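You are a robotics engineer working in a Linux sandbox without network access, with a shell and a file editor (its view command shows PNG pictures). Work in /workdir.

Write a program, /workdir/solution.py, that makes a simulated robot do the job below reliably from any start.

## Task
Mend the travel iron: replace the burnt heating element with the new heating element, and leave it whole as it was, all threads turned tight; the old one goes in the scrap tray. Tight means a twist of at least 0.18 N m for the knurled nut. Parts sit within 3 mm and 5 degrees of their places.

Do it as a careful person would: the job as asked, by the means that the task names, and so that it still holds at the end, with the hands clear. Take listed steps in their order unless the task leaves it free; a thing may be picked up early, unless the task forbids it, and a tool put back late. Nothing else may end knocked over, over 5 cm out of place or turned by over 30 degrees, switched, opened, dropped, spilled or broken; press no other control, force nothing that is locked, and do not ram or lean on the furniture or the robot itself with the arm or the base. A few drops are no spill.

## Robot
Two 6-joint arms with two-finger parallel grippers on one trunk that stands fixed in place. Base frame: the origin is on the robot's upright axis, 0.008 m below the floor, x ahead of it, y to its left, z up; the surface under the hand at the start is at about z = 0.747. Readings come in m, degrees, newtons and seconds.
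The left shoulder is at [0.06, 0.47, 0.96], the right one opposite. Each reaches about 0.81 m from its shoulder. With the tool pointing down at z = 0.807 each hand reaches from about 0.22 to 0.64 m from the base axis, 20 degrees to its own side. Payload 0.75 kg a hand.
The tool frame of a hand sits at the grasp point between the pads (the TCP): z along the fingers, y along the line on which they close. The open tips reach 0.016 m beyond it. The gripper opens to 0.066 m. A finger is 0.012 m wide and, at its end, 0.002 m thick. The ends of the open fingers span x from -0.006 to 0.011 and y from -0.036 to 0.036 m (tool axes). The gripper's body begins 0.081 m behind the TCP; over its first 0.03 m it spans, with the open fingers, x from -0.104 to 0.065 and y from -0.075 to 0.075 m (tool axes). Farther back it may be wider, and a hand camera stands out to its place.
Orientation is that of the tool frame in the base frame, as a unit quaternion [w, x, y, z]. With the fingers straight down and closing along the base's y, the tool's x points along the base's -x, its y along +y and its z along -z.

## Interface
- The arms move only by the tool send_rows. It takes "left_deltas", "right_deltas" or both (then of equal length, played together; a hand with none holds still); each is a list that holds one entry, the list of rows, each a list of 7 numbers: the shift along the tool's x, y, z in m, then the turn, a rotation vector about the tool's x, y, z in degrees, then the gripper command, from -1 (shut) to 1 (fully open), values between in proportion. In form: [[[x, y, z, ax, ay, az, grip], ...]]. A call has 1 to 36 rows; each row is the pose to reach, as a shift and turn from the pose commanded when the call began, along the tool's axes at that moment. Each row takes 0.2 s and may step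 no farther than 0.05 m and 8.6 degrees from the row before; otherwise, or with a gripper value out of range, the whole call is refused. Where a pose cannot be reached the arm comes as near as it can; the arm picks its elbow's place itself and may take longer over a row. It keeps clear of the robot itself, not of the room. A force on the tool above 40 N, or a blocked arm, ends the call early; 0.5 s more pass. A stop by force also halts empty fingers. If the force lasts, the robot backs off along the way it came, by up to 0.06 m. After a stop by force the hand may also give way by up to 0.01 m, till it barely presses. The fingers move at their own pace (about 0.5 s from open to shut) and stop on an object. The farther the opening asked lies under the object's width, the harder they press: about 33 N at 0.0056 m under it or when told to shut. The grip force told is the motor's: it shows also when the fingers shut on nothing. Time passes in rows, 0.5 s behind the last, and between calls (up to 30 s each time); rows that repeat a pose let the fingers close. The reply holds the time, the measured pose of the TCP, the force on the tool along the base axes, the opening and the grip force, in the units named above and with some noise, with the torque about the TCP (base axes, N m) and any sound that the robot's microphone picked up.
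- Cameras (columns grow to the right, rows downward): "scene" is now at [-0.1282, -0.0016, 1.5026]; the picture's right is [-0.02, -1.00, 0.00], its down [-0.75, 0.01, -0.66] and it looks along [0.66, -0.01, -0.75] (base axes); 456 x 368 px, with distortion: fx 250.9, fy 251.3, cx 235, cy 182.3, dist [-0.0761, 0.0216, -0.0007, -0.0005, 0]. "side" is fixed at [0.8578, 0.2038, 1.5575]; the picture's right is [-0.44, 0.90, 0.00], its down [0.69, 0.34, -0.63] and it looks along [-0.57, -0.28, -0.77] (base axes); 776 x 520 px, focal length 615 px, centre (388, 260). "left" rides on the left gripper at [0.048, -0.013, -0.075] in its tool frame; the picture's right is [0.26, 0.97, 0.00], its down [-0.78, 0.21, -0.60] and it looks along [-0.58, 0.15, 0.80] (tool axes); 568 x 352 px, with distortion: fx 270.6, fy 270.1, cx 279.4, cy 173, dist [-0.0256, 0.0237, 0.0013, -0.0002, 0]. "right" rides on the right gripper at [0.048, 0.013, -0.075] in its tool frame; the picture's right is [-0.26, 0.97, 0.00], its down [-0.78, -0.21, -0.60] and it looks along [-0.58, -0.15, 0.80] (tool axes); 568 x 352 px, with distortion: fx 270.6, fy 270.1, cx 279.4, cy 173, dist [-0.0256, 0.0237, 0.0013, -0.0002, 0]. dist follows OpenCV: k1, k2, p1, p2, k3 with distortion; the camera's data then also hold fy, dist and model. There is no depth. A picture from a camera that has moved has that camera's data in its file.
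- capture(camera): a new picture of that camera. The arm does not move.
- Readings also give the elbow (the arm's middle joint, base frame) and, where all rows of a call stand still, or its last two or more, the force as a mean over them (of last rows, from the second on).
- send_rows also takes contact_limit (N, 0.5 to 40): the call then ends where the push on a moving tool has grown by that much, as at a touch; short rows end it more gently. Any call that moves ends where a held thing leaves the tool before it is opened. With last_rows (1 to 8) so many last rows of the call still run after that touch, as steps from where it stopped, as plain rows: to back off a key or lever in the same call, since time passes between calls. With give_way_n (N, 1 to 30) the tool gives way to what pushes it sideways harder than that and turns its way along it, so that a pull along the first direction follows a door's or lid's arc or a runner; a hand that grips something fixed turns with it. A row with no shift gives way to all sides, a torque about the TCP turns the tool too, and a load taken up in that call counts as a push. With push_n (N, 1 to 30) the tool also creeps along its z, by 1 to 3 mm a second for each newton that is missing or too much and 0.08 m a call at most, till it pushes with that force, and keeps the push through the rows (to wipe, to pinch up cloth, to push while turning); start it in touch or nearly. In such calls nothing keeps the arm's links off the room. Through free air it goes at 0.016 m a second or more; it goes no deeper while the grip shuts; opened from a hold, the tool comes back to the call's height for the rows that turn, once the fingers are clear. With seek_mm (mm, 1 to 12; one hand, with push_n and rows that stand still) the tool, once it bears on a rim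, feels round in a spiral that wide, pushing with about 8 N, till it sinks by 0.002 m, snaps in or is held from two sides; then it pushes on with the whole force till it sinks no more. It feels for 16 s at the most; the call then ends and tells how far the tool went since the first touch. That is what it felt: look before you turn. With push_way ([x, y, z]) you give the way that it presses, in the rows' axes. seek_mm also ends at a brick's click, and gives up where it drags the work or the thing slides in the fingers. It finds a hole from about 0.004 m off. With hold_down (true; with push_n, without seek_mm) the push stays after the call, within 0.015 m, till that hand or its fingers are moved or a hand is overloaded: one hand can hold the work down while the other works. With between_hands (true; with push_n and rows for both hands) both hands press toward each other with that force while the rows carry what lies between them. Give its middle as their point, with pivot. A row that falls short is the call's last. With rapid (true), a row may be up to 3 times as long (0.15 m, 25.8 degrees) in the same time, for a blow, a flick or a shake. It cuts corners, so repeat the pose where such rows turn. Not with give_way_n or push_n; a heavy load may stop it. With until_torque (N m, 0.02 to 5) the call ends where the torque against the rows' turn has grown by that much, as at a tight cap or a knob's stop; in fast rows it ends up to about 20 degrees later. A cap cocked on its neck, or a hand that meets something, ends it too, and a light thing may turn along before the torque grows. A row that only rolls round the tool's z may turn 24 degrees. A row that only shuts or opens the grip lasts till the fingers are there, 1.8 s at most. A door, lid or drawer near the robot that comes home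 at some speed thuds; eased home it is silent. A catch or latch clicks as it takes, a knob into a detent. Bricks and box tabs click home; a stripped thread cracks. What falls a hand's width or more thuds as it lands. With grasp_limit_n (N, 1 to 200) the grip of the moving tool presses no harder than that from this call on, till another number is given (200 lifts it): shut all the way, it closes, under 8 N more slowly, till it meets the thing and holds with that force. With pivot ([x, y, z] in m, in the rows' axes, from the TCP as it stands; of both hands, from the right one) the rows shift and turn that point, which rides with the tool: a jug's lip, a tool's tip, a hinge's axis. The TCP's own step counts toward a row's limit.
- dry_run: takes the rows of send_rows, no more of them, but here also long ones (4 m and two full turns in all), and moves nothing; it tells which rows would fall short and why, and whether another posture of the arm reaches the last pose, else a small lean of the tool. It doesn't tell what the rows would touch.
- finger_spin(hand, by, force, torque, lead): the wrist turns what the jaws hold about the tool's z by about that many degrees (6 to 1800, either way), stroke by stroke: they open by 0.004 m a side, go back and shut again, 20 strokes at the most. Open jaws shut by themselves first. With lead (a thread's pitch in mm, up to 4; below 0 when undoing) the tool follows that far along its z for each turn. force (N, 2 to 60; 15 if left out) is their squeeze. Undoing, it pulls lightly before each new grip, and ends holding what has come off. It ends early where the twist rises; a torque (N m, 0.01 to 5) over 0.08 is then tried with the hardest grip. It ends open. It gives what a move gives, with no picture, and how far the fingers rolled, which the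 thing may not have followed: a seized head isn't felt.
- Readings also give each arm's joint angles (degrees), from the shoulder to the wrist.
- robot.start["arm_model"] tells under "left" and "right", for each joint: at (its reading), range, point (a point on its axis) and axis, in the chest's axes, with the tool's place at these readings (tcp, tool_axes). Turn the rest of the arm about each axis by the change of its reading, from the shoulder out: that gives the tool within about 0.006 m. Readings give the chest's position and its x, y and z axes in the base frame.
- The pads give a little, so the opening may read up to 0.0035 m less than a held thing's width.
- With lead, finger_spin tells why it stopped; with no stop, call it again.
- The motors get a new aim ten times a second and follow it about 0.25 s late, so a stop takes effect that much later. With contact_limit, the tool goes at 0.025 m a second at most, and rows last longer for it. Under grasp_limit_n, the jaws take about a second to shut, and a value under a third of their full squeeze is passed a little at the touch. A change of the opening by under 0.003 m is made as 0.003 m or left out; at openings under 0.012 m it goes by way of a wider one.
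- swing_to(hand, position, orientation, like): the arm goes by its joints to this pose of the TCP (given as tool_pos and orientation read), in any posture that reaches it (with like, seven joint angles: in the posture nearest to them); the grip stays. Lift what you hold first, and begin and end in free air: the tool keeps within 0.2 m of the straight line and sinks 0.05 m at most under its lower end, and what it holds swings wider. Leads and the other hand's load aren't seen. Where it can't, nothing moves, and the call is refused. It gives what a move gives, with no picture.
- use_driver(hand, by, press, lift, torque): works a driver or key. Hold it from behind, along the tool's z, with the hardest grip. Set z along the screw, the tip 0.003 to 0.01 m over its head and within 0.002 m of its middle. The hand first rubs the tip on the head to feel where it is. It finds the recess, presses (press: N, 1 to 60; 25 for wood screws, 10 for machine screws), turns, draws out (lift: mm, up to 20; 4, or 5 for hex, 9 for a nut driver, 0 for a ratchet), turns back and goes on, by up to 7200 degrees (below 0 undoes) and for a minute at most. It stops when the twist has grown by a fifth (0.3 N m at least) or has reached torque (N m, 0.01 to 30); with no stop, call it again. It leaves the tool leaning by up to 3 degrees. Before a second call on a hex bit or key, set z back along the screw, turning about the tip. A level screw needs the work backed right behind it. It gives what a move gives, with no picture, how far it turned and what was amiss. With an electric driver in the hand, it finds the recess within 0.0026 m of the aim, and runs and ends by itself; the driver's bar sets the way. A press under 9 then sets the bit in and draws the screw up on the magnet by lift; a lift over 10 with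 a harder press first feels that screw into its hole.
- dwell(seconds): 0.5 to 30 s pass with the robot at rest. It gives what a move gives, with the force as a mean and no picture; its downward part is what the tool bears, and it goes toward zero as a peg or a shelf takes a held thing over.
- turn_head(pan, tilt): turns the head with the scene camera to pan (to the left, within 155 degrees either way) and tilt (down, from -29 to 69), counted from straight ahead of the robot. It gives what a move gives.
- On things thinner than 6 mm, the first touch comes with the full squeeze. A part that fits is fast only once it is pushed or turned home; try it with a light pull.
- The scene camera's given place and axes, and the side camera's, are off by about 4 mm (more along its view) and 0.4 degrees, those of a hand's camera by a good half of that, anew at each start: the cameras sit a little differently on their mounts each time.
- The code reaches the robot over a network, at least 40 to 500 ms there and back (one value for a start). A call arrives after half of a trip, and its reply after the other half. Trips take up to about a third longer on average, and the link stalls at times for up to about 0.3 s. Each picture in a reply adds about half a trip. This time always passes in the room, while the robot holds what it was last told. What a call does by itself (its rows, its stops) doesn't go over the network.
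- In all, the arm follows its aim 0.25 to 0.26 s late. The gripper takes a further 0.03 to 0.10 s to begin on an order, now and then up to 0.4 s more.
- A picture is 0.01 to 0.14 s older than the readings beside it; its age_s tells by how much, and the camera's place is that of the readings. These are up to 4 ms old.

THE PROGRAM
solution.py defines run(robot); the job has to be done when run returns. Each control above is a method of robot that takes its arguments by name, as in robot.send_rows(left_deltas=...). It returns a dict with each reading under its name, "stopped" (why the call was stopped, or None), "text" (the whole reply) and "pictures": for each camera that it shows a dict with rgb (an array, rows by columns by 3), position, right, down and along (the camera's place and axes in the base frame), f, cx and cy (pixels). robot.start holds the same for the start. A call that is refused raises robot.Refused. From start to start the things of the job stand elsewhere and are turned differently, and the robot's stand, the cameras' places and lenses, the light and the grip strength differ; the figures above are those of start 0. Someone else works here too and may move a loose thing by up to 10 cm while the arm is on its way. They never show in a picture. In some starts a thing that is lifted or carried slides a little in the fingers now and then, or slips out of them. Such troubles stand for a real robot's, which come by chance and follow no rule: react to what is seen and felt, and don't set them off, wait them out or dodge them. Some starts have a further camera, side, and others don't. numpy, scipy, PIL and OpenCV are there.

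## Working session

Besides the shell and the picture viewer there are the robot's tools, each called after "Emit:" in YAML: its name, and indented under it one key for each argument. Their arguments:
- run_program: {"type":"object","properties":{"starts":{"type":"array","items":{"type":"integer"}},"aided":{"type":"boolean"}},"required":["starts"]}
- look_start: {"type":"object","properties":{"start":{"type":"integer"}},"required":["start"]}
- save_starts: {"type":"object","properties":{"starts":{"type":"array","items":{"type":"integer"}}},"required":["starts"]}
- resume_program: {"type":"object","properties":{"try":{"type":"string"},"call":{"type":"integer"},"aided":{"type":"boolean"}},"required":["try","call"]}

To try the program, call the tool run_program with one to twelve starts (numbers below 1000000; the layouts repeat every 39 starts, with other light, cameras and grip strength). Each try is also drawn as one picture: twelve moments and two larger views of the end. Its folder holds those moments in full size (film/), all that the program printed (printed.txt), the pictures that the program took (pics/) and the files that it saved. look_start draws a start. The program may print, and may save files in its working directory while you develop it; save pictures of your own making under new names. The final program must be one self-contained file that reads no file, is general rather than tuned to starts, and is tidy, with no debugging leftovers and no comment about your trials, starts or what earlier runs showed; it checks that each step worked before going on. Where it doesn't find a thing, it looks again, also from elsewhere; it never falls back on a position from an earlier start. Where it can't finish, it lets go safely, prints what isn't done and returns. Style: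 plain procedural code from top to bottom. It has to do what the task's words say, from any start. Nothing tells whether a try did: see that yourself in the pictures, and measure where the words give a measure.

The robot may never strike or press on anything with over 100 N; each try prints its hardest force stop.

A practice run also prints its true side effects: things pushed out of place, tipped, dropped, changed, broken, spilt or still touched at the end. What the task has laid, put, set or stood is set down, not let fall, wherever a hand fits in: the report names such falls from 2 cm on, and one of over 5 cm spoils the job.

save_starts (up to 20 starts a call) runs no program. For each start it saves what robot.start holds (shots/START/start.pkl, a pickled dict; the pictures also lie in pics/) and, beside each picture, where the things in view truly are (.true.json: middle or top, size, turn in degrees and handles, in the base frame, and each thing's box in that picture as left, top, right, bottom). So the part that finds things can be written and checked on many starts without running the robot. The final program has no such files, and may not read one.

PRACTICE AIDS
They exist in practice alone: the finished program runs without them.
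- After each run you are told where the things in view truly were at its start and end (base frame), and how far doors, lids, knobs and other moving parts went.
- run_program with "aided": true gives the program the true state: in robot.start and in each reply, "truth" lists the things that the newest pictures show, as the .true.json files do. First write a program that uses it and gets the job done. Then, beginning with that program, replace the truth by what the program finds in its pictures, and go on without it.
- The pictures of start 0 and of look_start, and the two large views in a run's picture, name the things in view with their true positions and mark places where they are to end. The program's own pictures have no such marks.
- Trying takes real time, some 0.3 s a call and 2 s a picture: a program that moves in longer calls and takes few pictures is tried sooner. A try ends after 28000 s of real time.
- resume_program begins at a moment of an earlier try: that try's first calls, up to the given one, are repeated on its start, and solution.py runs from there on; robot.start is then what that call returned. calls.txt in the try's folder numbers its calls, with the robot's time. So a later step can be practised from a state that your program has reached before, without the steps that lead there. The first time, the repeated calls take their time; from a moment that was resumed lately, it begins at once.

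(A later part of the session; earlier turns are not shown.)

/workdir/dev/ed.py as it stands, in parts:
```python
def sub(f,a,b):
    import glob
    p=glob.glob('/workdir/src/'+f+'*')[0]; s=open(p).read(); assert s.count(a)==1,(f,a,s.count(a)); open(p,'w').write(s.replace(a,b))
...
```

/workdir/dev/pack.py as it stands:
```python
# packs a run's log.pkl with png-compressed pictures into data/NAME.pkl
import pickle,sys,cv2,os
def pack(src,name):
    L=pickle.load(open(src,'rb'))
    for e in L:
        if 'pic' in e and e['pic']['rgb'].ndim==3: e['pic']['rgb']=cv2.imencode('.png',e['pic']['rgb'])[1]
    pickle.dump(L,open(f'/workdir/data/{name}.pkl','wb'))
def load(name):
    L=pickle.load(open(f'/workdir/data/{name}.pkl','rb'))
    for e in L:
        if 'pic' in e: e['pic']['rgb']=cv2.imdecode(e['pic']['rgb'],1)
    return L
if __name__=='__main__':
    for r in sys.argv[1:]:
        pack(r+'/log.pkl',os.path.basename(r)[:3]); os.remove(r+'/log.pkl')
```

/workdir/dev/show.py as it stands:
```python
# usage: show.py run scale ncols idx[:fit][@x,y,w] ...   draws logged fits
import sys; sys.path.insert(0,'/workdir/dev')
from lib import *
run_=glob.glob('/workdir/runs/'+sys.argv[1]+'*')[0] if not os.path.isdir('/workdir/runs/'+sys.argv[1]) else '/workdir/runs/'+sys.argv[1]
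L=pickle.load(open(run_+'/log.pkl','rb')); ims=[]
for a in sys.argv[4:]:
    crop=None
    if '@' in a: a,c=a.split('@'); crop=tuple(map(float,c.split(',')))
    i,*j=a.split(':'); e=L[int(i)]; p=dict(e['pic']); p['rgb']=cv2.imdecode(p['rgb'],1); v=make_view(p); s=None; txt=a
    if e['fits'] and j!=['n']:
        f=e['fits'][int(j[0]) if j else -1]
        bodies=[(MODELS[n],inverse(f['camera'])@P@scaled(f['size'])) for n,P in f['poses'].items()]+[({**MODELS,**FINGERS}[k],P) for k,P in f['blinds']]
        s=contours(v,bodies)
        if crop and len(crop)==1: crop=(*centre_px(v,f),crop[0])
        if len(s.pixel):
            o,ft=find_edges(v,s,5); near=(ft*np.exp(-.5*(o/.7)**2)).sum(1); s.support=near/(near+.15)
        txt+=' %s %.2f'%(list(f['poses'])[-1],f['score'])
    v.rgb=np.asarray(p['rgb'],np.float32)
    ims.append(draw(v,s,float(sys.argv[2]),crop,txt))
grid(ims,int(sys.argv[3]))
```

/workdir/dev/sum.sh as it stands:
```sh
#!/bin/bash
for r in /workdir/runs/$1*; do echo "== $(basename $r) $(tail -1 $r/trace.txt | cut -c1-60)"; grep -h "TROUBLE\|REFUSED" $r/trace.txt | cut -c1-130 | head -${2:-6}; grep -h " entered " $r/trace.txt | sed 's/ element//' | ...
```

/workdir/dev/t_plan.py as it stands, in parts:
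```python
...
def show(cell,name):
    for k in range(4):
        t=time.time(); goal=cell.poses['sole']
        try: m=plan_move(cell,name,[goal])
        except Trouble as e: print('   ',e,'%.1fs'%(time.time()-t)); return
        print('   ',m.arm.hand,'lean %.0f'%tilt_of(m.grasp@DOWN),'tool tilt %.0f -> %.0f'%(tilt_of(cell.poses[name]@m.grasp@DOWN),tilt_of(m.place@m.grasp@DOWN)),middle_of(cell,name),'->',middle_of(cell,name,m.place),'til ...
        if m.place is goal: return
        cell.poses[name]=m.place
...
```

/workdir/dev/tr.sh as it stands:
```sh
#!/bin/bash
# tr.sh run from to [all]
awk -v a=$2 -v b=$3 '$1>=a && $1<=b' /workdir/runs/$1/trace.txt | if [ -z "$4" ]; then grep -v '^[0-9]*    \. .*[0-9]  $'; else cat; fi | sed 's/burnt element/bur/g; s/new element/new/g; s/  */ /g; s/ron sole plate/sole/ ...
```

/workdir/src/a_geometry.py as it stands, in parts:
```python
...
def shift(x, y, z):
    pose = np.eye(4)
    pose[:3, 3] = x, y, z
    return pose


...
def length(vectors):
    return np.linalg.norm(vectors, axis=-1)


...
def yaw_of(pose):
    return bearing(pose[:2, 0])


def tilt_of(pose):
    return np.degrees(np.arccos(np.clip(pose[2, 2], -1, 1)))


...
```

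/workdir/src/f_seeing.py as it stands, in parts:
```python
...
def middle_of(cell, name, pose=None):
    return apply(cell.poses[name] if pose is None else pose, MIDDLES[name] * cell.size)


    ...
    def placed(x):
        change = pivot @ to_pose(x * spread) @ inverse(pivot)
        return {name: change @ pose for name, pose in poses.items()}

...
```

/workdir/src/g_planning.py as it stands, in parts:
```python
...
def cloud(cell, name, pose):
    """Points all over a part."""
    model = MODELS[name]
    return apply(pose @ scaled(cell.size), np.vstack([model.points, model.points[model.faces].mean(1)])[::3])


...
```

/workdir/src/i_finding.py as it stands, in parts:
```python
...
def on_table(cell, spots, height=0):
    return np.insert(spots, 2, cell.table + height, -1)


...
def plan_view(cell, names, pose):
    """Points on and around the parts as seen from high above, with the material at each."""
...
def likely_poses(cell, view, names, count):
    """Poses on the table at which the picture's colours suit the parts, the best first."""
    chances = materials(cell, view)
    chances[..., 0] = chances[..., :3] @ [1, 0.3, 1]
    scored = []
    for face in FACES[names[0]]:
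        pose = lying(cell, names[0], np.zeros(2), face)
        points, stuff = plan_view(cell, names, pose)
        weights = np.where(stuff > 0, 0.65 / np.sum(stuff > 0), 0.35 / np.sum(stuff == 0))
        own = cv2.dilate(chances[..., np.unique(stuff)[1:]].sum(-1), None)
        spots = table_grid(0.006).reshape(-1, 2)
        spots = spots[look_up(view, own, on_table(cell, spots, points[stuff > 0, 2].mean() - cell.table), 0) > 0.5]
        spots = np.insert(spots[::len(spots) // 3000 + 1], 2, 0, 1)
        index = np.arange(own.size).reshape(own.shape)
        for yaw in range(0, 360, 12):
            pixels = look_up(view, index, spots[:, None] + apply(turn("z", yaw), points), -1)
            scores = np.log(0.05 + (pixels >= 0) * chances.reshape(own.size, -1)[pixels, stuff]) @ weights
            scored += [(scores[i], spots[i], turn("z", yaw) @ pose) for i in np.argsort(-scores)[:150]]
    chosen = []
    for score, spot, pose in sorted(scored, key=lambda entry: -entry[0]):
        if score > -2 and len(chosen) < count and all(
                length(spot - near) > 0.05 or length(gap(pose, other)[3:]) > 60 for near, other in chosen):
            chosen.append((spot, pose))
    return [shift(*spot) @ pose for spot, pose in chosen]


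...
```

```bash
cd /workdir && bash dev/sum.sh 041_start787 20; cat dev/t_plan.py; ls runs/041_start787
```

```text
== 041_start787 679 END wall 1227 cpu 189 pics 107
127 TROUBLE stopped in row 11 (left hand): the held thing left the tool; the commanded pose is now the measured one
164 TROUBLE the handle is not where it was
269 TROUBLE the handle doesn't get within reach
370 TROUBLE the handle doesn't get within reach
474 TROUBLE the handle doesn't get within reach
575 TROUBLE the handle doesn't get within reach
676 TROUBLE the handle doesn't get within reach

import sys; sys.path.insert(0,'/workdir/dev')
from lib import *
import lib; lib.LOG=lib.LOGP=lambda *a:None
def show(cell,name):
    for k in range(4):
        t=time.time(); goal=cell.poses['sole']
        try: m=plan_move(cell,name,[goal])
        except Trouble as e: print('   ',e,'%.1fs'%(time.time()-t)); return
        print('   ',m.arm.hand,'lean %.0f'%tilt_of(m.grasp@DOWN),'tool tilt %.0f -> %.0f'%(tilt_of(cell.poses[name]@m.grasp@DOWN),tilt_of(m.place@m.grasp@DOWN)),middle_of(cell,name),'->',middle_of(cell,name,m.place),'tilt %.0f'%tilt_of(m.place),'cost %.0f'%m.cost,'GOAL' if m.place is goal else '','%.1fs'%(time.time()-t))
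        if m.place is goal: return
        cell.poses[name]=m.place
if __name__=='__main__':
  for r,name in (('028_start6','nut'),('028_start1','handle')):
    S=pickle.load(open(f'runs/{r}/states.pkl','rb')); i,cell=pickle.loads(S[max(S)]); print(r,name); show(cell,name)
  for r in ('028_start1','028_start6','028_start9','028_start10'):
    S=pickle.load(open(f'runs/{r}/states.pkl','rb'))
    for n in S:
        i,cell=pickle.loads(S[n])
        if i==7: print(r); show(cell,'new element'); break
calls.txt
film
film.png
log.pkl
pics
printed.txt
solution.py
states.pkl
trace.txt
```

```bash
cd /workdir && bash dev/tr.sh 041_start787 108 215 | cut -c1-150 | head -90
```

```text
116 . l t293 [334.5 117.4 829.8] q5 124.2 F [0.0, -1.3, -7.7] Mz 0.03 op20.4 33.0 HEARD pop
116 lift left handle
118 fit 18 handle 0.76 [-0. 0.2 -0. -0. -0. 0.1] tilt1.2 ERR [-2.6 -0.8 -0.1] 0 t0
118 fit 18 handle 0.75 [ 0.2 0.6 -0. -0.3 0.1 0.2] tilt1.1 ERR [-2.4 -0.3 -0.2] 0 t0
124 park left
124 set_down left 
127 . l t331 [361.1 279.7 813.1] q5 -124.7 F [3.2, -1.6, 0.0] Mz 0.0 op0.0 18.6 STOP stopped in row 11 (left hand): the held thing left the tool; the 
127 TROUBLE stopped in row 11 (left hand): the held thing left the tool; the commanded pose is now the measured one
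127 recover 
130 search handle
135 candidate 0.72 0.66 [373.2 288. 723.7]
135 candidate 0.00 0.60 [781.2 565.7 769.3]
135 candidate 0.00 0.51 [706. 535.5 804.3]
135 candidate 0.00 0.60 [781.2 565.7 769.3]
135 candidate 0.00 0.51 [706. 535.5 804.3]
135 candidate 0.22 0.52 [788.4 328.8 781.3]
135 candidate 0.25 0.46 [710.5 342.9 814. ]
135 candidate 0.18 0.58 [788.1 320.3 781.9]
135 candidate 0.23 0.46 [714. 341.7 812.4]
135 candidate 0.00 0.62 [787.1 565.7 769.3]
135 candidate 0.00 0.53 [711.1 535.5 804.3]
138 fit 20 handle 0.74 [-1.7 1. 3. -0.5 0.2 -0.2] tilt22.4 ERR [ -9.5 9. -18.3] 1 t90
138 fit 20 handle 0.74 [ 4.8 -0.9 -8.1 -1.2 0.7 -0.6] tilt22.7 ERR [ -9.9 9.1 -17.4] 1 t90
138 fit 20 handle 0.74 [ 11.3 -2.8 -19.3 -1.8 1.2 -1. ] tilt23.0 ERR [-10.3 9.1 -16.7] 0 t90
138 fit 20 handle 0.74 [-1.7 1. 3. -0.5 0.2 -0.2] tilt22.4 ERR [ -9.5 9. -18.3] 1 t90
138 fit 20 handle 0.74 [-0.1 0. 0.3 -0.2 0.2 -0.1] tilt22.5 ERR [ -9.6 9. -18.1] 1 t90
138 fit 20 handle 0.74 [ 0.2 -0.1 -0.4 0.2 -0.3 0.2] tilt22.7 ERR [ -9.7 9. -17.9] 1 t90
138 fit 20 handle 0.74 [ 0.6 -0.1 -1. 0.7 -0.7 0.4] tilt22.7 ERR [ -9.8 9. -17.7] 1 t90
138 STEP 3 take_off handle
138 take_hold left handle 
141 fit 21 handle 0.69 [-4.2 5.2 -0.9 16.1 12. -0.6] tilt2.3 ERR [-13.7 14.1 -19.2] 0 t90
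141 fit 21 handle 0.69 [ 0.1 8.9 -12.4 16.5 13.2 -0.7] tilt1.4 ERR [-14.1 14.2 -18.7] 0 t90
141 fit 21 handle 0.65 [ 5.2 11.9 -24.1 14.3 11.8 -0.6] tilt4.0 ERR [-13.7 13.5 -18.4] 0 t90
141 fit 21 handle 0.56 [-2.1 1.2 1.1 4.1 5. -0.5] tilt16.1 ERR [-11.6 10.2 -17.2] 1 t90
141 fit 21 handle 0.71 [-0.6 0.2 0.7 0.8 1.8 0.1] tilt1.0 ERR [-14.3 14.3 -18.5] 0 t90
141 fit 21 handle 0.72 [-0.2 0.1 0.2 0.4 0.7 0. ] tilt1.0 ERR [-14.3 14.3 -18.5] 0 t90
141 fit 21 handle 0.71 [-0.6 0.8 -0.1 2.5 2. -0.1] tilt1.1 ERR [-14.3 14.3 -18.5] 0 t90
144 home_in miss [ 0.9 -0.4 1.1 -0.1 -0.3 -0.2] trim [-1. 0.7 -0.6 0.1 0.2 0. ] q [ 33.3 32.8 105.9 -8.3 57.2 78.4]
149 lift left handle
151 fit 22 handle 0.53 [ 2.5 1.6 -0.1 -0. 0. -0.1] tilt3.7 ERR [-10.8 15.2 -18. ] 0 t91
151 fit 22 handle 0.62 [ 2.9 2.7 -1.1 -2.4 3.1 2.3] tilt6.2 ERR [-10.4 16.4 -19. ] 3 t91
151 set_down left 
155 fit 23 handle 0.64 [-0.2 -0.1 -0. -0. -0. -0. ] tilt0.2 ERR [ 12.4 -14.3 -17.6] 3 t87
155 fit 23 handle 0.64 [-0.2 -0.4 -0.2 0.1 0. 0. ] tilt0.1 ERR [ 12.3 -14.6 -17.8] 3 t87
164 fit 24 handle 0.11 [-11.9 -1.3 -1.5 0.8 5.5 -8.9] tilt5.4 ERR [ 18.6 -16.5 7.4] -10 t90
164 fit 24 handle 0.13 [-6.3 5.3 4.5 5.8 -4.1 -5.1] tilt7.1 ERR [22.8 -3.4 25.5] -6 t90
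164 fit 24 handle 0.15 [-1.4 4.6 -0.8 3.9 -5.4 -8.5] tilt6.8 ERR [26.3 2.4 32.1] -9 t90
164 fit 24 handle 0.13 [-0.7 -3.7 1.5 -1.8 -4.7 -2.9] tilt5.2 ERR [ 29.8 -18.9 10.5] -4 t90
164 fit 24 handle 0.14 [-1.7 -3.7 -5.1 -3.9 3.8 -4.2] tilt9.4 ERR [ 16.9 -20.2 2.3] -14 t90
164 fit 24 handle 0.14 [ 0.7 2.2 4.6 1.3 -3. -1.7] tilt10.2 ERR [23.5 -1.1 30.1] -8 t90
164 fit 24 handle 0.15 [ 0.6 0.9 1.2 0.7 -0.2 -0.4] tilt7.3 ERR [26.9 3.4 33.3] -10 t90
164 TROUBLE the handle is not where it was
164 recover 
164 search handle
167 candidate 0.61 0.64 [422.1 89.4 736.4]
167 candidate 0.17 0.31 [ 728.1 -286.3 780.1]
167 candidate 0.16 0.25 [ 675.5 -224.3 814.4]
167 candidate 0.17 0.31 [ 728.1 -286.3 780. ]
167 candidate 0.16 0.26 [ 675.7 -224.3 814.4]
167 candidate 0.82 0.64 [418.2 90.4 744.5]
167 candidate 0.82 0.64 [418.2 90.4 744.6]
167 candidate 0.82 0.64 [418.3 90.5 744.5]
167 candidate 0.82 0.64 [418.3 90.5 744.5]
167 candidate 0.19 0.18 [ 777.5 -274.6 781.5]
167 candidate 0.18 0.17 [ 714.3 -218.5 814. ]
170 fit 26 handle 0.81 [-0. 0.8 0.2 -0.6 -1.1 0.1] tilt90.9 ERR [-1.8 0.3 -0.3] 0 t90
170 fit 26 handle 0.81 [ 6.1 -2.8 -11.7 -0.6 -1.1 0.1] tilt90.9 ERR [-1.8 0.3 -0.2] 0 t90
170 fit 26 handle 0.81 [ 12.2 -6.5 -23.6 -0.5 -1.1 0.2] tilt90.9 ERR [-1.9 0.3 -0.1] 0 t90
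170 fit 26 handle 0.81 [-0. 0.8 0.2 -0.6 -1.1 0.1] tilt90.9 ERR [-1.8 0.3 -0.3] 0 t90
170 fit 26 handle 0.81 [-0. 0. -0. -0. -0. -0.] tilt90.9 ERR [-1.8 0.3 -0.3] 0 t90
170 fit 26 handle 0.81 [ 0. -0. -0.1 -0.1 -0. -0. ] tilt90.9 ERR [-1.8 0.3 -0.3] 0 t90
170 fit 26 handle 0.81 [ 0.1 -0. -0.2 -0.1 -0. -0. ] tilt90.9 ERR [-1.8 0.3 -0.3] 0 t90
170 fit 26 handle 0.80 [-0.5 1.3 -0.3 0.1 -0. -0.3] tilt91.0 ERR [-2.3 0.7 0.8] -0 t90
170 STEP 3 take_off handle
170 take_hold left handle 
173 fit 27 handle 0.82 [ 1.1 0.8 0.4 0.7 -1.5 0.5] tilt90.0 ERR [-1.2 1.5 1.2] 0 t90
173 fit 27 handle 0.82 [ -0.4 -6.2 -11.5 0.7 -1.5 0.5] tilt90.1 ERR [-1.2 1.5 1.2] 0 t90
173 fit 27 handle 0.82 [ -1.9 -13.2 -23.5 0.7 -1.5 0.5] tilt90.1 ERR [-1.2 1.5 1.3] 0 t90
173 fit 27 handle 0.82 [ 1.1 0.8 0.4 0.7 -1.5 0.5] tilt90.0 ERR [-1.2 1.5 1.2] 0 t90
173 fit 27 handle 0.82 [-0. 0. 0. -0. -0. 0.] tilt90.0 ERR [-1.2 1.5 1.2] 0 t90
173 fit 27 handle 0.82 [ 0. -0. -0. -0. -0. 0.] tilt90.0 ERR [-1.2 1.5 1.2] 0 t90
173 fit 27 handle 0.82 [ 0. -0. -0.1 -0. -0. 0. ] tilt90.0 ERR [-1.2 1.5 1.2] 0 t90
173 fit 27 handle 0.78 [ 1.2 0.7 -0.1 0.4 -0.4 0.4] tilt90.8 ERR [-1.1 1.4 0.9] 0 t90
176 home_in miss [-0.3 0.7 -0.7 0.2 0.2 0.1] trim [-1.3 -0.4 -0.3 0.1 0. -0.1] q [ 49.2 40. 88.7 -12. 32.2 -58.7]
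182 lift left handle
184 fit 28 handle 0.79 [-2.2 0.6 -0.7 -0. 0. 0.8] tilt92.2 ERR [-1.4 0.3 -0.1] -0 t93
184 fit 28 handle 0.80 [-2.3 0.8 -0.3 0.5 0. 1. ] tilt92.5 ERR [-1.5 0.6 0.3] 0 t93
184 set_down left 
187 fit 29 handle 0.80 [-0. 0. 0. 0.1 -0.1 0.1] tilt91.5 ERR [-1.5 0.7 0. ] -0 t92
187 fit 29 handle 0.81 [-0.2 0.3 0.5 0.6 -0.3 0.3] tilt91.5 ERR [-1.7 1. 0.5] 0 t92
```

View /workdir/runs/041_start787/film.png

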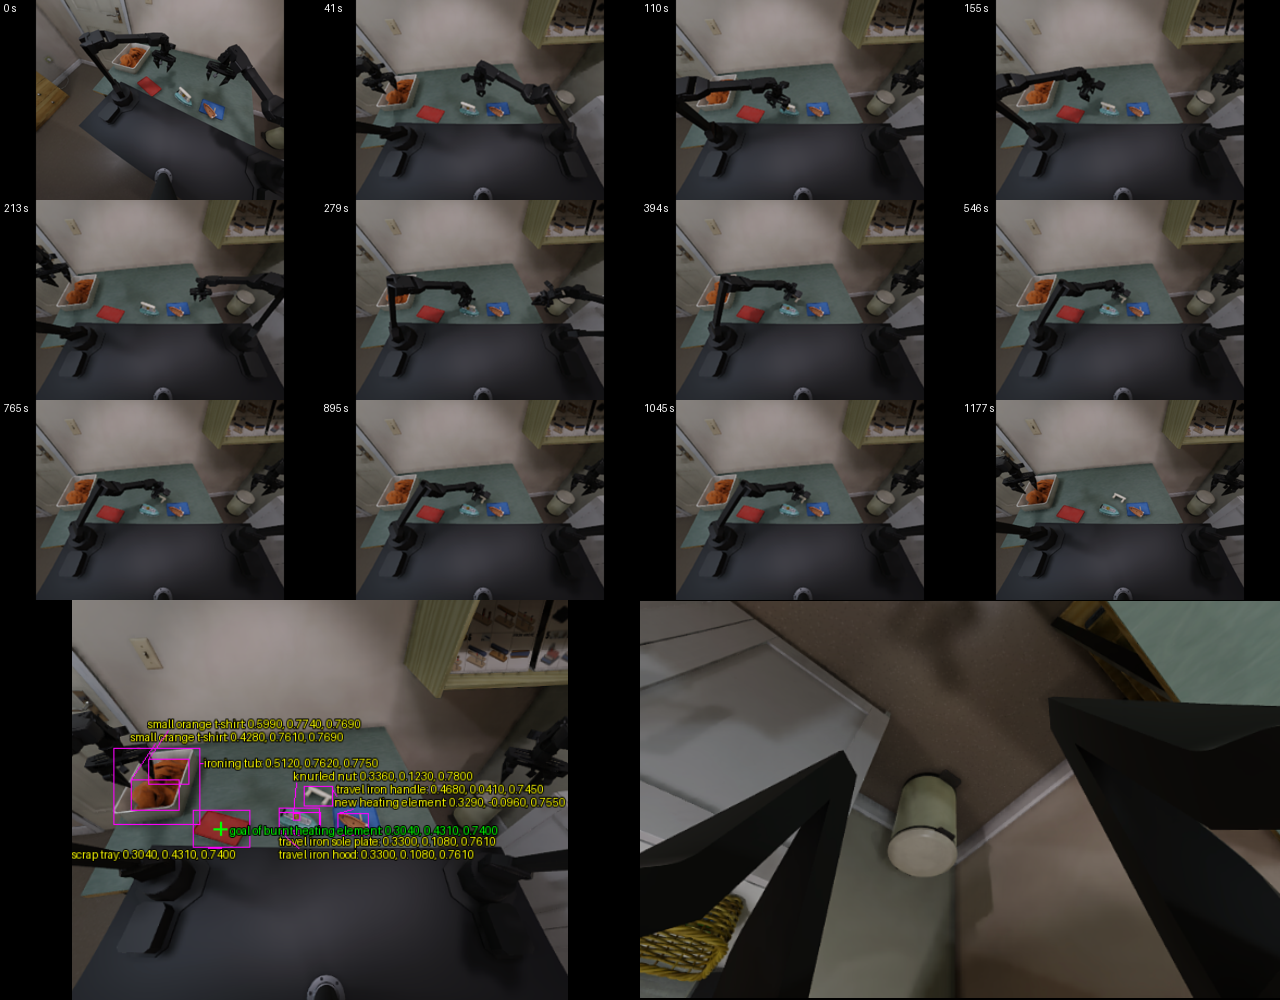

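```bash
cd /workdir && cat src/f_seeing.py; sed -n 55,76p src/c_models.py
```

```text
# ---------------------------------------------------------------- seeing

# How far off a guess may be: shift and turn along the base axes or, in the hand, the tool's.
LEVEL = np.array([0.008, 0.008, 0.0002, 0.05, 0.05, 6])
LYING = np.array([0.008, 0.008, 0.0003, 0.2, 0.2, 6])
LOOSE = np.array([0.008, 0.008, 0.008, 6, 6, 6])
ON_PINS = np.array([0.0003, 0.0003, 0.004, 0, 0, 0])
IN_HAND = np.array([0.001, 0.0005, 0.0001, 0.05, 0.2, 1])
SLIDING = np.array([0.005, 0.0005, 0.004, 0.5, 10, 2])
# The share of its contours that a part must show where it is expected.
CONVINCING = {**dict.fromkeys(MODELS, 0.45), "sole": 0.39, "burnt element": 0.38}


def lose(cell, name, words):
    """Note that a part, or the iron with it, has to be searched for. Gives the trouble to raise."""
    cell.lost.add("sole" if name in cell.stack else name)
    return Trouble(words)


def middle_of(cell, name, pose=None):
    return apply(cell.poses[name] if pose is None else pose, MIDDLES[name] * cell.size)


def fingers_seen(mount, opening):
    return [(FINGERS[side], inverse(mount) @ shift(0, side * opening / 2, 0)) for side in (1, -1)]


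def parts_seen(cell, camera, poses):
    return [(MODELS[name], inverse(camera) @ pose @ scaled(cell.size)) for name, pose in poses.items()]


def hand_view(arm):
    """A new picture from the hand, with the camera's pose corrected."""
    view = make_view(arm.robot.capture(camera=arm.hand)["pictures"][arm.hand])
    arm.joints = joints_for(arm.hand, view.pose @ inverse(arm.stated_mount))
    view.pose, view.blinds = where(arm) @ arm.mount, fingers_seen(arm.mount, arm.opening)
    return view


def fit(cell, view, poses, spread, pivot=None, blurs=COARSE):
    """Fit parts, by name and guessed pose, as one body. Gives their poses and the share of contour found."""
    if pivot is None:
        pivot = shift(*np.mean([middle_of(cell, *part) for part in poses.items()], 0))
    others = view.blinds + parts_seen(cell, view.pose, {name: cell.poses[name] for name in cell.stack if name not in poses})

    def placed(x):
        change = pivot @ to_pose(x * spread) @ inverse(pivot)
        return {name: change @ pose for name, pose in poses.items()}

    x, (samples,) = align([view], lambda x: parts_seen(cell, view.pose, placed(x)) + others, blurs)
    weight = samples.weight * (samples.body < len(poses))
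    return placed(x), weight @ samples.support / (weight.sum() + 3)


def lying(cell, name, spot, attitude):
    """The part's pose on the table, turned so, with its middle over the spot."""
    sized = attitude @ scaled(cell.size)
    lowest = apply(sized, MODELS[name].points)[:, 2].min()
    return shift(*(spot[:2] - apply(sized, MIDDLES[name])[:2]), cell.table - lowest) @ attitude


def settled(cell, name, pose):
    """The pose flat on the table that this one comes close to, or None."""
    for face in FACES[name]:
        rest = lying(cell, name, middle_of(cell, name, pose), turn("z", yaw_of(pose @ inverse(face))) @ face)
        if length(apply(rest - pose, MODELS[name].points)).max() < 0.005:
            return rest


def clearly_better(name, share, plain_share):
    """Whether a freer fit beats the plain one. Glints on the nut's chamfer easily pass for a tilt."""
    return share > plain_share + (0.2 if name == "nut" and plain_share > CONVINCING[name] else 0.07)


def see_load(cell, arm):
    """Take a picture and find how the held part sits in the fingers. Gives the view."""
    view, name = hand_view(arm), arm.held
    fits = [fit(cell, view, {name: where(arm) @ arm.hold}, spread, where(arm) @ shift(0, 0, 0.008))
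            for spread in (IN_HAND, SLIDING)]
    poses, share = fits[int(clearly_better(name, fits[1][1], fits[0][1]))]
    view.shows_load = share > CONVINCING[name]
    if view.shows_load:
        arm.hold = inverse(where(arm)) @ poses[name]
    view.blinds += parts_seen(cell, view.pose, poses)
    return view


def nearer(cell, view, name, pose, height):
    """The part's pose moved toward the camera till it is that much higher."""
    to_camera = view.pose[:3, 3] - middle_of(cell, name, pose)
    return shift(*to_camera * height / to_camera[2]) @ pose


def fit_loose(cell, view, name):
    """Fit a part that may lie any way. A coarse fit can stick to inner edges, so begin from several distances."""
    guesses = [{name: nearer(cell, view, name, cell.poses[name], height)} for height in (0, 0.012, 0.024)]
    fits = [fit(cell, view, poses, LOOSE) for poses in guesses]
    fits += [fit(cell, view, poses, LOOSE, blurs=FINE) for poses in guesses[:1] + [poses for poses, _ in fits]]
    return max(fits, key=lambda found: found[1])


def locate(cell, arm, name):
    """Find a part with the hand's camera, from where the hand is. The iron is found as a whole."""
    view = see_load(cell, arm) if arm.held else hand_view(arm)
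    if name in cell.stack:
        poses, share = fit(cell, view, {part: cell.poses[part] for part in cell.stack}, LEVEL)
    else:
        poses, share = fit_loose(cell, view, name)
        for rest in (settled(cell, name, cell.poses[name]), settled(cell, name, poses[name])):
            if rest is not None:
                level, level_share = fit(cell, view, {name: rest}, LYING)
                if not clearly_better(name, share, level_share):
                    poses, share = level, level_share
                    break
    if share < CONVINCING[name]:
        raise lose(cell, name, f"the {name} is not where it was")
    cell.poses.update(poses)
    return view


def height_on_pins(cell, arm, name):
    """See how high over its seat the topmost part of the iron stands."""
    view = locate(cell, arm, "sole")
    poses, share = fit(cell, view, {name: cell.poses[name]}, ON_PINS)
    if share < CONVINCING[name]:
        cell.stack.remove(name)
        raise lose(cell, name, f"the {name} is not on the iron")
    height = gap(cell.poses["sole"], poses[name])[2]
    cell.poses[name] = raised(cell.poses["sole"], height if height > 0.002 else 0)
    LOG('on pins', name, height * 1e3)
    return height


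def fit_mount(arm, views):
    """Find how the camera truly sits on the hand, from the outlines of the open fingers."""
    def mount(x):
        return arm.stated_mount @ to_pose(x * [0.002, 0.002, 0.003, 0.25, 0.25, 0.25])

    x, _ = align(views, lambda x: fingers_seen(mount(x), WIDEST))
    arm.mount = mount(x)


def fit_offsets(cell, sightings, touches):
    """Find the joints' offsets and the iron's size and place.

    Sightings are (arm, joints, the iron's pose in the camera if its size were 1), touches of the table (arm, joints).
    A sighting that is at odds with the rest is struck out.
    """
    middle, guess = shift(0, 0, 0.04), cell.poses["sole"]
    guess = shift(*guess[:2, 3], cell.table) @ turn("z", yaw_of(guess))

    def unpack(x):
        offsets = dict(zip(HANDS, x[:12].reshape(2, 6) * [1, 0.5, 0.7, 2, 2, 2.5]))
        return offsets, 1 + 0.06 * x[12], nudged(guess, [*x[13:16] * 0.015, 0, 0, x[16] * 10])

    def misses(x):
        offsets, size, iron = unpack(x)
        seen = [gap(iron @ middle, tool_at(arm.hand, joints + offsets[arm.hand]) @ arm.mount
                    @ scaled(size) @ pose @ scaled(1 / size) @ middle) / [0.0005, 0.0005, 0.0006, 0.25, 0.25, 0.25]
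                for arm, joints, pose in sightings]
        felt = [gap(iron, tool_at(arm.hand, joints + offsets[arm.hand]) @ TIPS)[2] / 0.0002 for arm, joints in touches]
        return np.r_[np.ravel(seen), felt]

    x = least_squares(lambda x: np.r_[misses(x), x], np.zeros(17), loss="soft_l1", f_scale=2).x
    sighted = np.abs(misses(x))[:6 * len(sightings)]
    if sighted.max() > 6 and len(sightings) > 8:
        del sightings[sighted.argmax() // 6]
        return fit_offsets(cell, sightings, touches)
    if np.abs(misses(x)).max() > 10:
        raise Trouble("the measures of the iron disagree")
    offsets, cell.size, iron = unpack(x)
    for arm in cell.arms:
        arm.offsets = offsets[arm.hand]
    cell.table = iron[2, 3]
    cell.poses.update({name: iron for name in cell.stack})


    "burnt element": element_model("soot", "soot"),
    "new element": element_model("copper", "cream"),
    "hood": mesh(("teal", [iron_outline(-71.5, 105.5, 43.5, 12.1), iron_outline(-70.6, 102.5, 41.6, 28.1),
                           iron_outline(-69.7, 96.1, 40.6, 30)]),
                 ("steel", [rounded_box(-60.6 + c, 69.8 - c, c - 16, 16 - c, 14.2 - c, z, 6)
                            for c, z in ((0, 40.1), (0, 40.8), (0.9, 41.7))]),
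                 ("black", [rounded_box(-67.2, -62.6, -19.7, 19.7, 1, z, 2) for z in (30, 45.7)]),
                 *holes(41.7, 4.7, 4.1)),
    "nut": mesh(("brass", lathe(0, 0, [(12.3, 42), (12.8, 42.5), (12.8, 54.5), (12.3, 55)], 28), 3),
                ("bore", lathe(0, 0, [(3.8, 55), (3.8, 55.05)], 14))),
    "handle": mesh(("cream", lathe(0, 94.35, [(6.9, -64.7), (11.25, -60.4), (12.65, -20), (12.65, 20),
                                              (11.25, 60.4), (6.9, 64.7)], 28)[..., [2, 0, 1]] + [4.5, 0, 0]),
                   *[("cream", lathe(x, 0, [(11.6, 42.4), (11.6, 57.7), (11, 58.7), (9.5, 88)]))
                     for x in (REAR_PIN, FRONT_PIN)]),
}
MIDDLES = {name: (model.points.min(0) + model.points.max(0)) / 2 for name, model in MODELS.items()}
# The ways in which a part can lie on the table.
FACES = {name: [np.eye(4)] for name in MODELS}
FACES["handle"] += [turn("x", 91), turn("x", -91)]
FINGERS = {side: finger_model(side) for side in (1, -1)}
```

```bash
cd /workdir && cat dev/lib.py | head -40; cat > /tmp/a.py <<'E'
import sys; sys.path.insert(0,'/workdir/dev')
from t_plan import *
S=pickle.load(open('runs/041_start787/states.pkl','rb')); print(sorted(S))
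for n in sorted(S):
    if n>=138:
        i,cell=pickle.loads(S[n]); print(n,i,cell.table, middle_of(cell,'handle'), tilt_of(cell.poses['handle']), yaw_of(cell.poses['handle'])); show(cell,'handle')
        if n>280: break
E
python3 /tmp/a.py
```

```text
import sys,glob,json,os,pickle,time
sys.path.insert(0,'/workdir/dev')
for f in sorted(glob.glob('/workdir/src/*.py')): exec(compile(open(f).read(),f,'exec'))
from pack import load
np.set_printoptions(precision=3,suppress=True,linewidth=200)
def loadlog(path):
    L=pickle.load(open(path,'rb'))
    for e in L:
        if 'pic' in e: e['pic']['rgb']=cv2.imdecode(e['pic']['rgb'],1)
    return L
def tool(r,h):
    T=shift(*r[h+'_tool_pos']); q=r[h+'_orientation']; T[:3,:3]=Rotation.from_quat([*q[1:],q[0]]).as_matrix(); return T
def draw(view,s,k=1.0,crop=None,text=''):
    H,W=view.rgb.shape[:2]; x,y,w=crop or (W/2,H/2,W); ow,oh=int(568*k),int(352*k); z=ow/w
    im=cv2.warpAffine(np.clip(view.rgb[:,:,::-1],0,255).astype(np.uint8),np.array([[z,0,ow/2-z*x],[0,z,oh/2-z*y]]),(ow,oh),flags=cv2.INTER_CUBIC)
    if s is not None:
        sup=getattr(s,'support',np.ones(len(s.pixel)))
        for p,u in zip(s.pixel,sup):
            cv2.circle(im,tuple(np.round((z*(p-[x,y])+[ow/2,oh/2])*16).astype(int).tolist()),14,(0,255,255) if u>0.5 else(255,0,255),-1,cv2.LINE_AA,4)
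    cv2.putText(im,text,(4,14),0,0.45,(255,255,255),1)
    return im
def grid(ims,n,f='/tmp/z.png'):
    ims=list(ims)
    while len(ims)%n: ims.append(ims[0]*0)
    cv2.imwrite(f,np.vstack([np.hstack(ims[i:i+n]) for i in range(0,len(ims),n)]))
NAMES={'travel iron sole plate':('sole',17,28.5,.18),'travel iron hood':('hood',17,29,.177),'knurled nut':('nut',0,48.5,.026),'travel iron handle':('handle',4.6,74.6,.128),'new heating element':('new element',11.85,18.75,.1397),'burnt heating element':('burnt element',11.85,18.75,.1397)}
def true_poses(truth,k=None):
    T={t['name']:t for t in truth}; out={}
    if k is None: so=T['travel iron sole plate']; k=(so['size'][0]+so['size'][1])/0.27
    for n,t in T.items():
        if n in NAMES:
            a,x,z,_=NAMES[n]; out[a]=shift(*t['centre'])@turn('z',t['yaw'])@shift(-x*k/1000,0,-z*k/1000)
    return out,k
def all_views(pattern='02*',old=True):
    """yields tag, view (pose, blinds set), poses, size"""
    if old:
        cache={}
        for e in pickle.load(open('/workdir/data/views.pkl','rb')):
            if e['run'] not in cache: cache={e['run']:loadlog(e['run']+'/log.pkl')}
            v=make_view(cache[e['run']][e['i']]['pic']); v.blinds=fingers_seen(e['mount'],e['opening'])
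[0, 12, 82, 98, 138, 170, 269, 370, 474, 575]
138 3 0.7338666317301349 [0.372 0.289 0.727] 22.41199041864718 37.95119970727953
    left lean 18 tool tilt 5 -> 18 [0.372 0.289 0.727] -> [0.45  0.075 0.764] tilt 0 cost 62  2.9s
    left lean 1 tool tilt 1 -> 1 [0.45  0.075 0.764] -> [0.333 0.117 0.804] tilt 0 cost 7 GOAL 0.1s
170 3 0.7338666317301349 [0.418 0.092 0.746] 91.00231323383882 -119.188882861816
    left lean 110 tool tilt 19 -> 19 [0.418 0.092 0.746] -> [0.465 0.045 0.746] tilt 91 cost 470  3.8s
    left lean 110 tool tilt 19 -> 19 [0.465 0.045 0.746] -> [0.465 0.045 0.746] tilt 91 cost 470  3.8s
    left lean 110 tool tilt 19 -> 19 [0.465 0.045 0.746] -> [0.465 0.045 0.746] tilt 91 cost 470  3.8s
    left lean 110 tool tilt 19 -> 19 [0.465 0.045 0.746] -> [0.465 0.045 0.746] tilt 91 cost 470  3.9s
269 3 0.7338666317301349 [0.466 0.045 0.746] 91.01323046829651 -120.44514585274447
    left lean 110 tool tilt 19 -> 19 [0.466 0.045 0.746] -> [0.465 0.045 0.746] tilt 91 cost 470  3.8s
    left lean 110 tool tilt 19 -> 19 [0.465 0.045 0.746] -> [0.465 0.045 0.746] tilt 91 cost 470  3.8s
    left lean 110 tool tilt 19 -> 19 [0.465 0.045 0.746] -> [0.465 0.045 0.746] tilt 91 cost 470  3.9s
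    left lean 110 tool tilt 19 -> 19 [0.465 0.045 0.746] -> [0.465 0.045 0.746] tilt 91 cost 470  3.9s
370 3 0.7338666317301349 [0.466 0.044 0.746] 91.01169924721088 -120.23313200515771
    left lean 110 tool tilt 19 -> 19 [0.466 0.044 0.746] -> [0.465 0.045 0.746] tilt 91 cost 470  3.8s
    left lean 110 tool tilt 19 -> 19 [0.465 0.045 0.746] -> [0.465 0.045 0.746] tilt 91 cost 470  3.8s
    left lean 110 tool tilt 19 -> 19 [0.465 0.045 0.746] -> [0.465 0.045 0.746] tilt 91 cost 470  4.1s
    left lean 110 tool tilt 19 -> 19 [0.465 0.045 0.746] -> [0.465 0.045 0.746] tilt 91 cost 470  4.1s
```

```bash
cd /workdir && cat dev/mshow.py | head -30; python3 dev/mshow.py 1 2 041_787/19 041_787/20:0 041_787/21:0 041_787/23:0; ls runs/041_start787/pics | sed -n 15,30p
```

```text
# usage: mshow.py scale ncols run/idx[:fit][@w] ...
import sys,subprocess,cv2,numpy as np
ims=[]
for a in sys.argv[3:]:
    r,i=a.split('/'); subprocess.run(['python3','/workdir/dev/show.py',r.replace('_','_start'),sys.argv[1],'1',i]); ims.append(cv2.imread('/tmp/z.png'))
n=int(sys.argv[2])
while len(ims)%n: ims.append(ims[0]*0)
cv2.imwrite('/tmp/z.png',np.vstack([np.hstack(ims[i:i+n]) for i in range(0,len(ims),n)]))
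028_right.json
028_right.png
033_right.json
033_right.png
038_right.json
038_right.png
043_right.json
043_right.png
052_left.json
052_left.png
056_left.json
056_left.png
061_left.json
061_left.png
066_left.json
066_left.png
```

```bash
cd /workdir && cat dev/trace.py
```

```text
import pickle as _pk, time as _tm
np.set_printoptions(precision=1,suppress=True,linewidth=200)
_T=dict(pics=[],n=0,last=None,truth=None,f=open('trace.txt','w'))
def LOG(*a): print(_T['n'],*a,file=_T['f'],flush=True)
def LOGP(*a): pass
MM=np.array([1e3,1e3,1e3,1,1,1])
def TRUE(*names):
    for t in _T['truth'] or []:
        if any(n.split()[0] in t['name'] for n in names): LOG('  true',t['name'][-14:],t['centre'],t['yaw'],t['tilt'],t['foot_top_z'])
class _Robot:
    def __init__(s,r): s.r=r; s.start=r.start; s.Refused=r.Refused
    def __getattr__(s,n):
        def f(**kw):
            
            try: r=getattr(s.r,n)(**kw)
            except s.Refused as e: LOG('REFUSED',n,e); raise
            _T['n']+=1; _T['truth']=r.get('truth')
            if n=='capture':
                p=dict(r['pictures'][kw['camera']]); p['rgb']=cv2.imencode('.png',p['rgb'])[1]
                _T['pics'].append(dict(pic=p,cam=kw['camera'],n=_T['n'],truth=r.get('truth'),fits=[]))
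            elif n not in('dry_run','turn_head'):
                h=kw.get('hand') or ('left' if 'left_deltas' in kw else 'right')
                LOG('   .',n[:5],h[0],'t%.0f'%r['t'],np.array(r[h+'_tool_pos'])*1e3,'q5',r[h+'_joint angles'][6],'F',r[h+'_force'],'Mz',r[h+'_moment'][2],'op%.1f'%(r[h+'_opening']*1e3),r[h+'_finger_force'],'STOP '+r['stopped'] if r['stopped'] else '','HEARD '+r['heard'] if r.get('heard') else '')
            return r
        return f
def _wrap():
    G=globals()
    def deco(n,after):
        o=G[n]
        def f(*a,**k):
            r=o(*a,**k); after(r,*a,**k); return r
        G[n]=f
    def a_fit(r,cell,view,poses,spread,pivot=None,blurs=None):
        n=list(poses)[0]; m=shift(*MIDDLES[n]*cell.size)
        if not _T.get('quiet'): LOG(' fit',len(_T['pics'])-1,'+'.join(poses),'%.2f'%r[1],gap(poses[n]@m,r[0][n]@m)*MM,'tilt%.1f'%tilt_of(r[0][n]),*['ERR %s %.0f t%d'%((apply(r[0][n],MIDDLES[n]*cell.size)-t['centre'])*1e3,wrap(yaw_of(r[0][n])-t['yaw']),t['tilt']) for t in _T['truth'] or [] if n.split()[0] in t['name']])
        _T['pics'][-1]['fits'].append(dict(guess=dict(poses),poses=r[0],score=r[1],size=cell.size,camera=view.pose,spread=spread,quiet=_T.get('quiet'),blinds=[([k for k,v in {**MODELS,**FINGERS}.items() if v is m][0],p) for m,p in view.blinds]))
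    deco('fit',a_fit)
    rec=G['recognise']
    def recognise(*a):
        _T['quiet']=True
        try: return rec(*a)
        finally: _T['quiet']=False
    G['recognise']=recognise
    deco('home_in',lambda r,arm,pose,within:LOG(' home_in miss',gap(where(arm),pose)*MM,'trim',r*MM,'q',arm.joints))
    deco('fit_offsets',lambda r,cell,*s:LOG(' calib size %.4f table %.4f'%(cell.size,cell.table),*[a.offsets for a in cell.arms]))
    def step(n):
        o=G[n]
        def f(*a,**k):
            LOG(n,*[x if isinstance(x,str) else getattr(x,'hand','') for x in a])
            return o(*a,**k)
        G[n]=f
    for n in 'find_tray search take_hold lift set_down park pull_handle undo_nut recover insert'.split():
        if n in G: step(n)
    _T['states']={}
    def top(i,o):
        def f(cell,name):
            st=Record(**{k:v for k,v in vars(cell).items() if k!='robot'}); st.arms=[Record(**{k:v for k,v in vars(a).items() if k!='robot'}) for a in cell.arms]
            _T['states'][_T['n']]=_pk.dumps((i,st)); _pk.dump(_T['states'],open('states.pkl','wb'))
            LOG('STEP',i,o.__name__,name)
            try: return o(cell,name)
            except Trouble as e: LOG('TROUBLE',e); raise
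        return f
    G['STEPS']=[(w,top(i,o),n) for i,(w,o,n) in enumerate(G['STEPS'])]
    if '_RESUME' in G:
        import zlib,base64
        i,st=_pk.loads(zlib.decompress(base64.b64decode(_RESUME[1]))); G['STEPS']=G['STEPS'][i:_RESUME[2]]; _T['n']=_RESUME[0]
        def begin(robot):
            st.robot=robot
            for a in st.arms: a.robot=robot; a.barred=getattr(a,'barred',[])
            return st
        G['begin']=begin
    o=G['run']
    def run(robot):
        t=_tm.time(); c=_tm.process_time()
        try: o(_Robot(robot))
        finally:
            LOG('END wall %.0f cpu %.0f pics %d'%(_tm.time()-t,_tm.process_time()-c,len(_T['pics']))); _pk.dump(_T['pics'],open('log.pkl','wb'))
    G['run']=run
_wrap()
```

View /tmp/z.png

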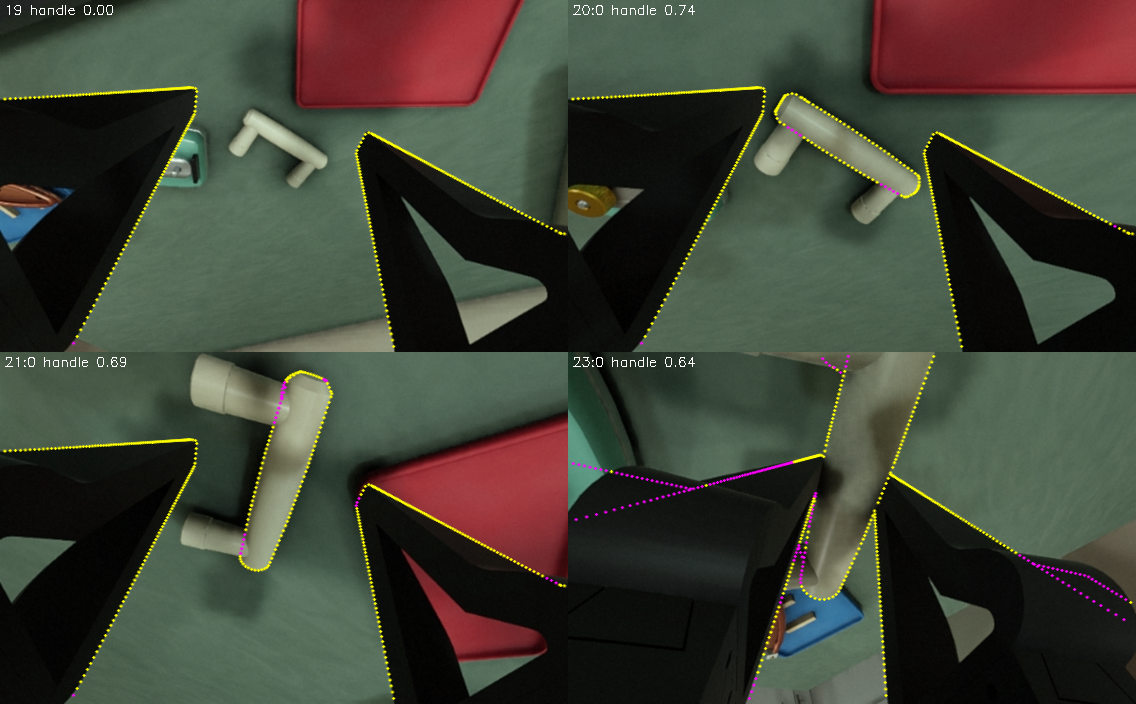

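```bash
cd /workdir && cp -r src old/src7 && cat dev/t_rank.py; cat dev/ed.py; nproc
```

```text
import sys; sys.path.insert(0,'/workdir/dev')
from t_col import *
import lib
def setc(**kw):
    for n,(m,s) in kw.items(): TINTS[getattr(STUFF,n)]=m; TINT_SPREADS[getattr(STUFF,n)]=s
V=sys.argv[1]
if V=='B': setc(copper=((-0.05,.58,-.32),(.5,.18,.17)),cloth=((9,9,9),(1,1,1)))
if V=='C': setc(copper=((-0.05,.58,-.32),(.5,.18,.17)),cloth=((-.45,.85,-.7),(.5,.16,.3)))
out=[];cols=[]
for s,st,T,P,cell in shots():
    if s<39 or 'new element' not in P: continue
    v=make_view(st['pictures']['scene']); name='new element'
    c=likely_poses(cell,v,[name],4); m=middle_of(cell,name,P[name])
    rank=next((i for i,p in enumerate(c) if length((middle_of(cell,name,p)-m)[:2])<.05),9)
    pts,u=plan_view(cell,[name],P[name]); ch=materials(cell,v); col=look_up(v,ch,pts[u==STUFF.copper],0)
    cols.append(col[:,STUFF.copper].mean())
    if rank: out.append('%d:%d(%.2f blk%.2f)'%(s,rank,cols[-1],col[:,STUFF.black].mean()))
print(V,len(cols),np.percentile(cols,[0,5,20,50]).round(2),*out)
def sub(f,a,b):
    import glob
    p=glob.glob('/workdir/src/'+f+'*')[0]; s=open(p).read(); assert s.count(a)==1,(f,a,s.count(a)); open(p,'w').write(s.replace(a,b))
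def fn(f,name,text):
    """replace a whole top-level function"""
    import glob,re
    p=glob.glob('/workdir/src/'+f+'*')[0]; s=open(p).read(); m=re.search(r'^def %s\(.*?(?=^\S|\Z)'%name,s,re.S|re.M); assert m,name
    open(p,'w').write(s[:m.start()]+(text.strip('\n')+'\n\n\n' if text.strip() else '')+s[m.end():])
2
```

```bash
cd /workdir && bash dev/sum.sh 041_start38 20; grep -n "STEP" runs/041_start38/trace.txt | tail -8
```

```text
== 041_start38 468 END wall 1225 cpu 159 pics 80
324 TROUBLE stopped in row 5 (right hand): the held thing left the tool; the commanded pose is now the measured one
349 TROUBLE there is no way to carry the new element
367 TROUBLE there is no way to carry the new element
385 TROUBLE there is no way to carry the new element

168:96 STEP 3 take_off handle
229:140 STEP 4 take_off nut
396:249 STEP 5 take_off hood
440:277 STEP 6 scrap burnt element
485:310 STEP 7 put_on new element
577:349 STEP 7 put_on new element
633:367 STEP 7 put_on new element
689:385 STEP 7 put_on new element
```

```bash
cd /workdir && (time python3 dev/t_rank.py A) 2>&1 | grep -v "^$\|user\|sys"; cat > /tmp/e.py <<'E'
import sys; sys.path.insert(0,'/workdir/dev')
from ed import *
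sub('i','''        points, stuff = plan_view(cell, names, pose)
        weights''','''        points, stuff = plan_view(cell, names, pose)
        core = min(points[stuff > 0], key=lambda point: length(points[stuff > 0] - point).sum())
        pose, points = shift(*-core[:2], 0) @ pose, points - core * [1, 1, 0]
        weights''')
sub('i','on_table(cell, spots, points[stuff > 0, 2].mean() - cell.table), 0)','on_table(cell, spots, core[2] - cell.table), 0)')
sub('f','''    weight = samples.weight * (samples.body < len(poses))
    return''','''    weight = samples.weight * (samples.body < len(poses))
    if any(cloud(cell, *part)[:, 2].min() < cell.table - 0.02 for part in placed(x).items() if part[0] not in cell.stack):
        return poses, 0
    return''')
sub('f','''    """Fit parts, by name and guessed pose, as one body. Gives their poses and the share of contour found."""''','''    """Fit parts, by name and guessed pose, as one body.

    Gives their poses and the share of contour found, which is nil if they would stick in the table.
    """''')
E
python3 /tmp/e.py; python3 dev/t_rank.py A
```

```text
A 63 [0.19 0.24 0.4  0.55]
real	1m19.696s
A 63 [0.19 0.24 0.4  0.55]
```

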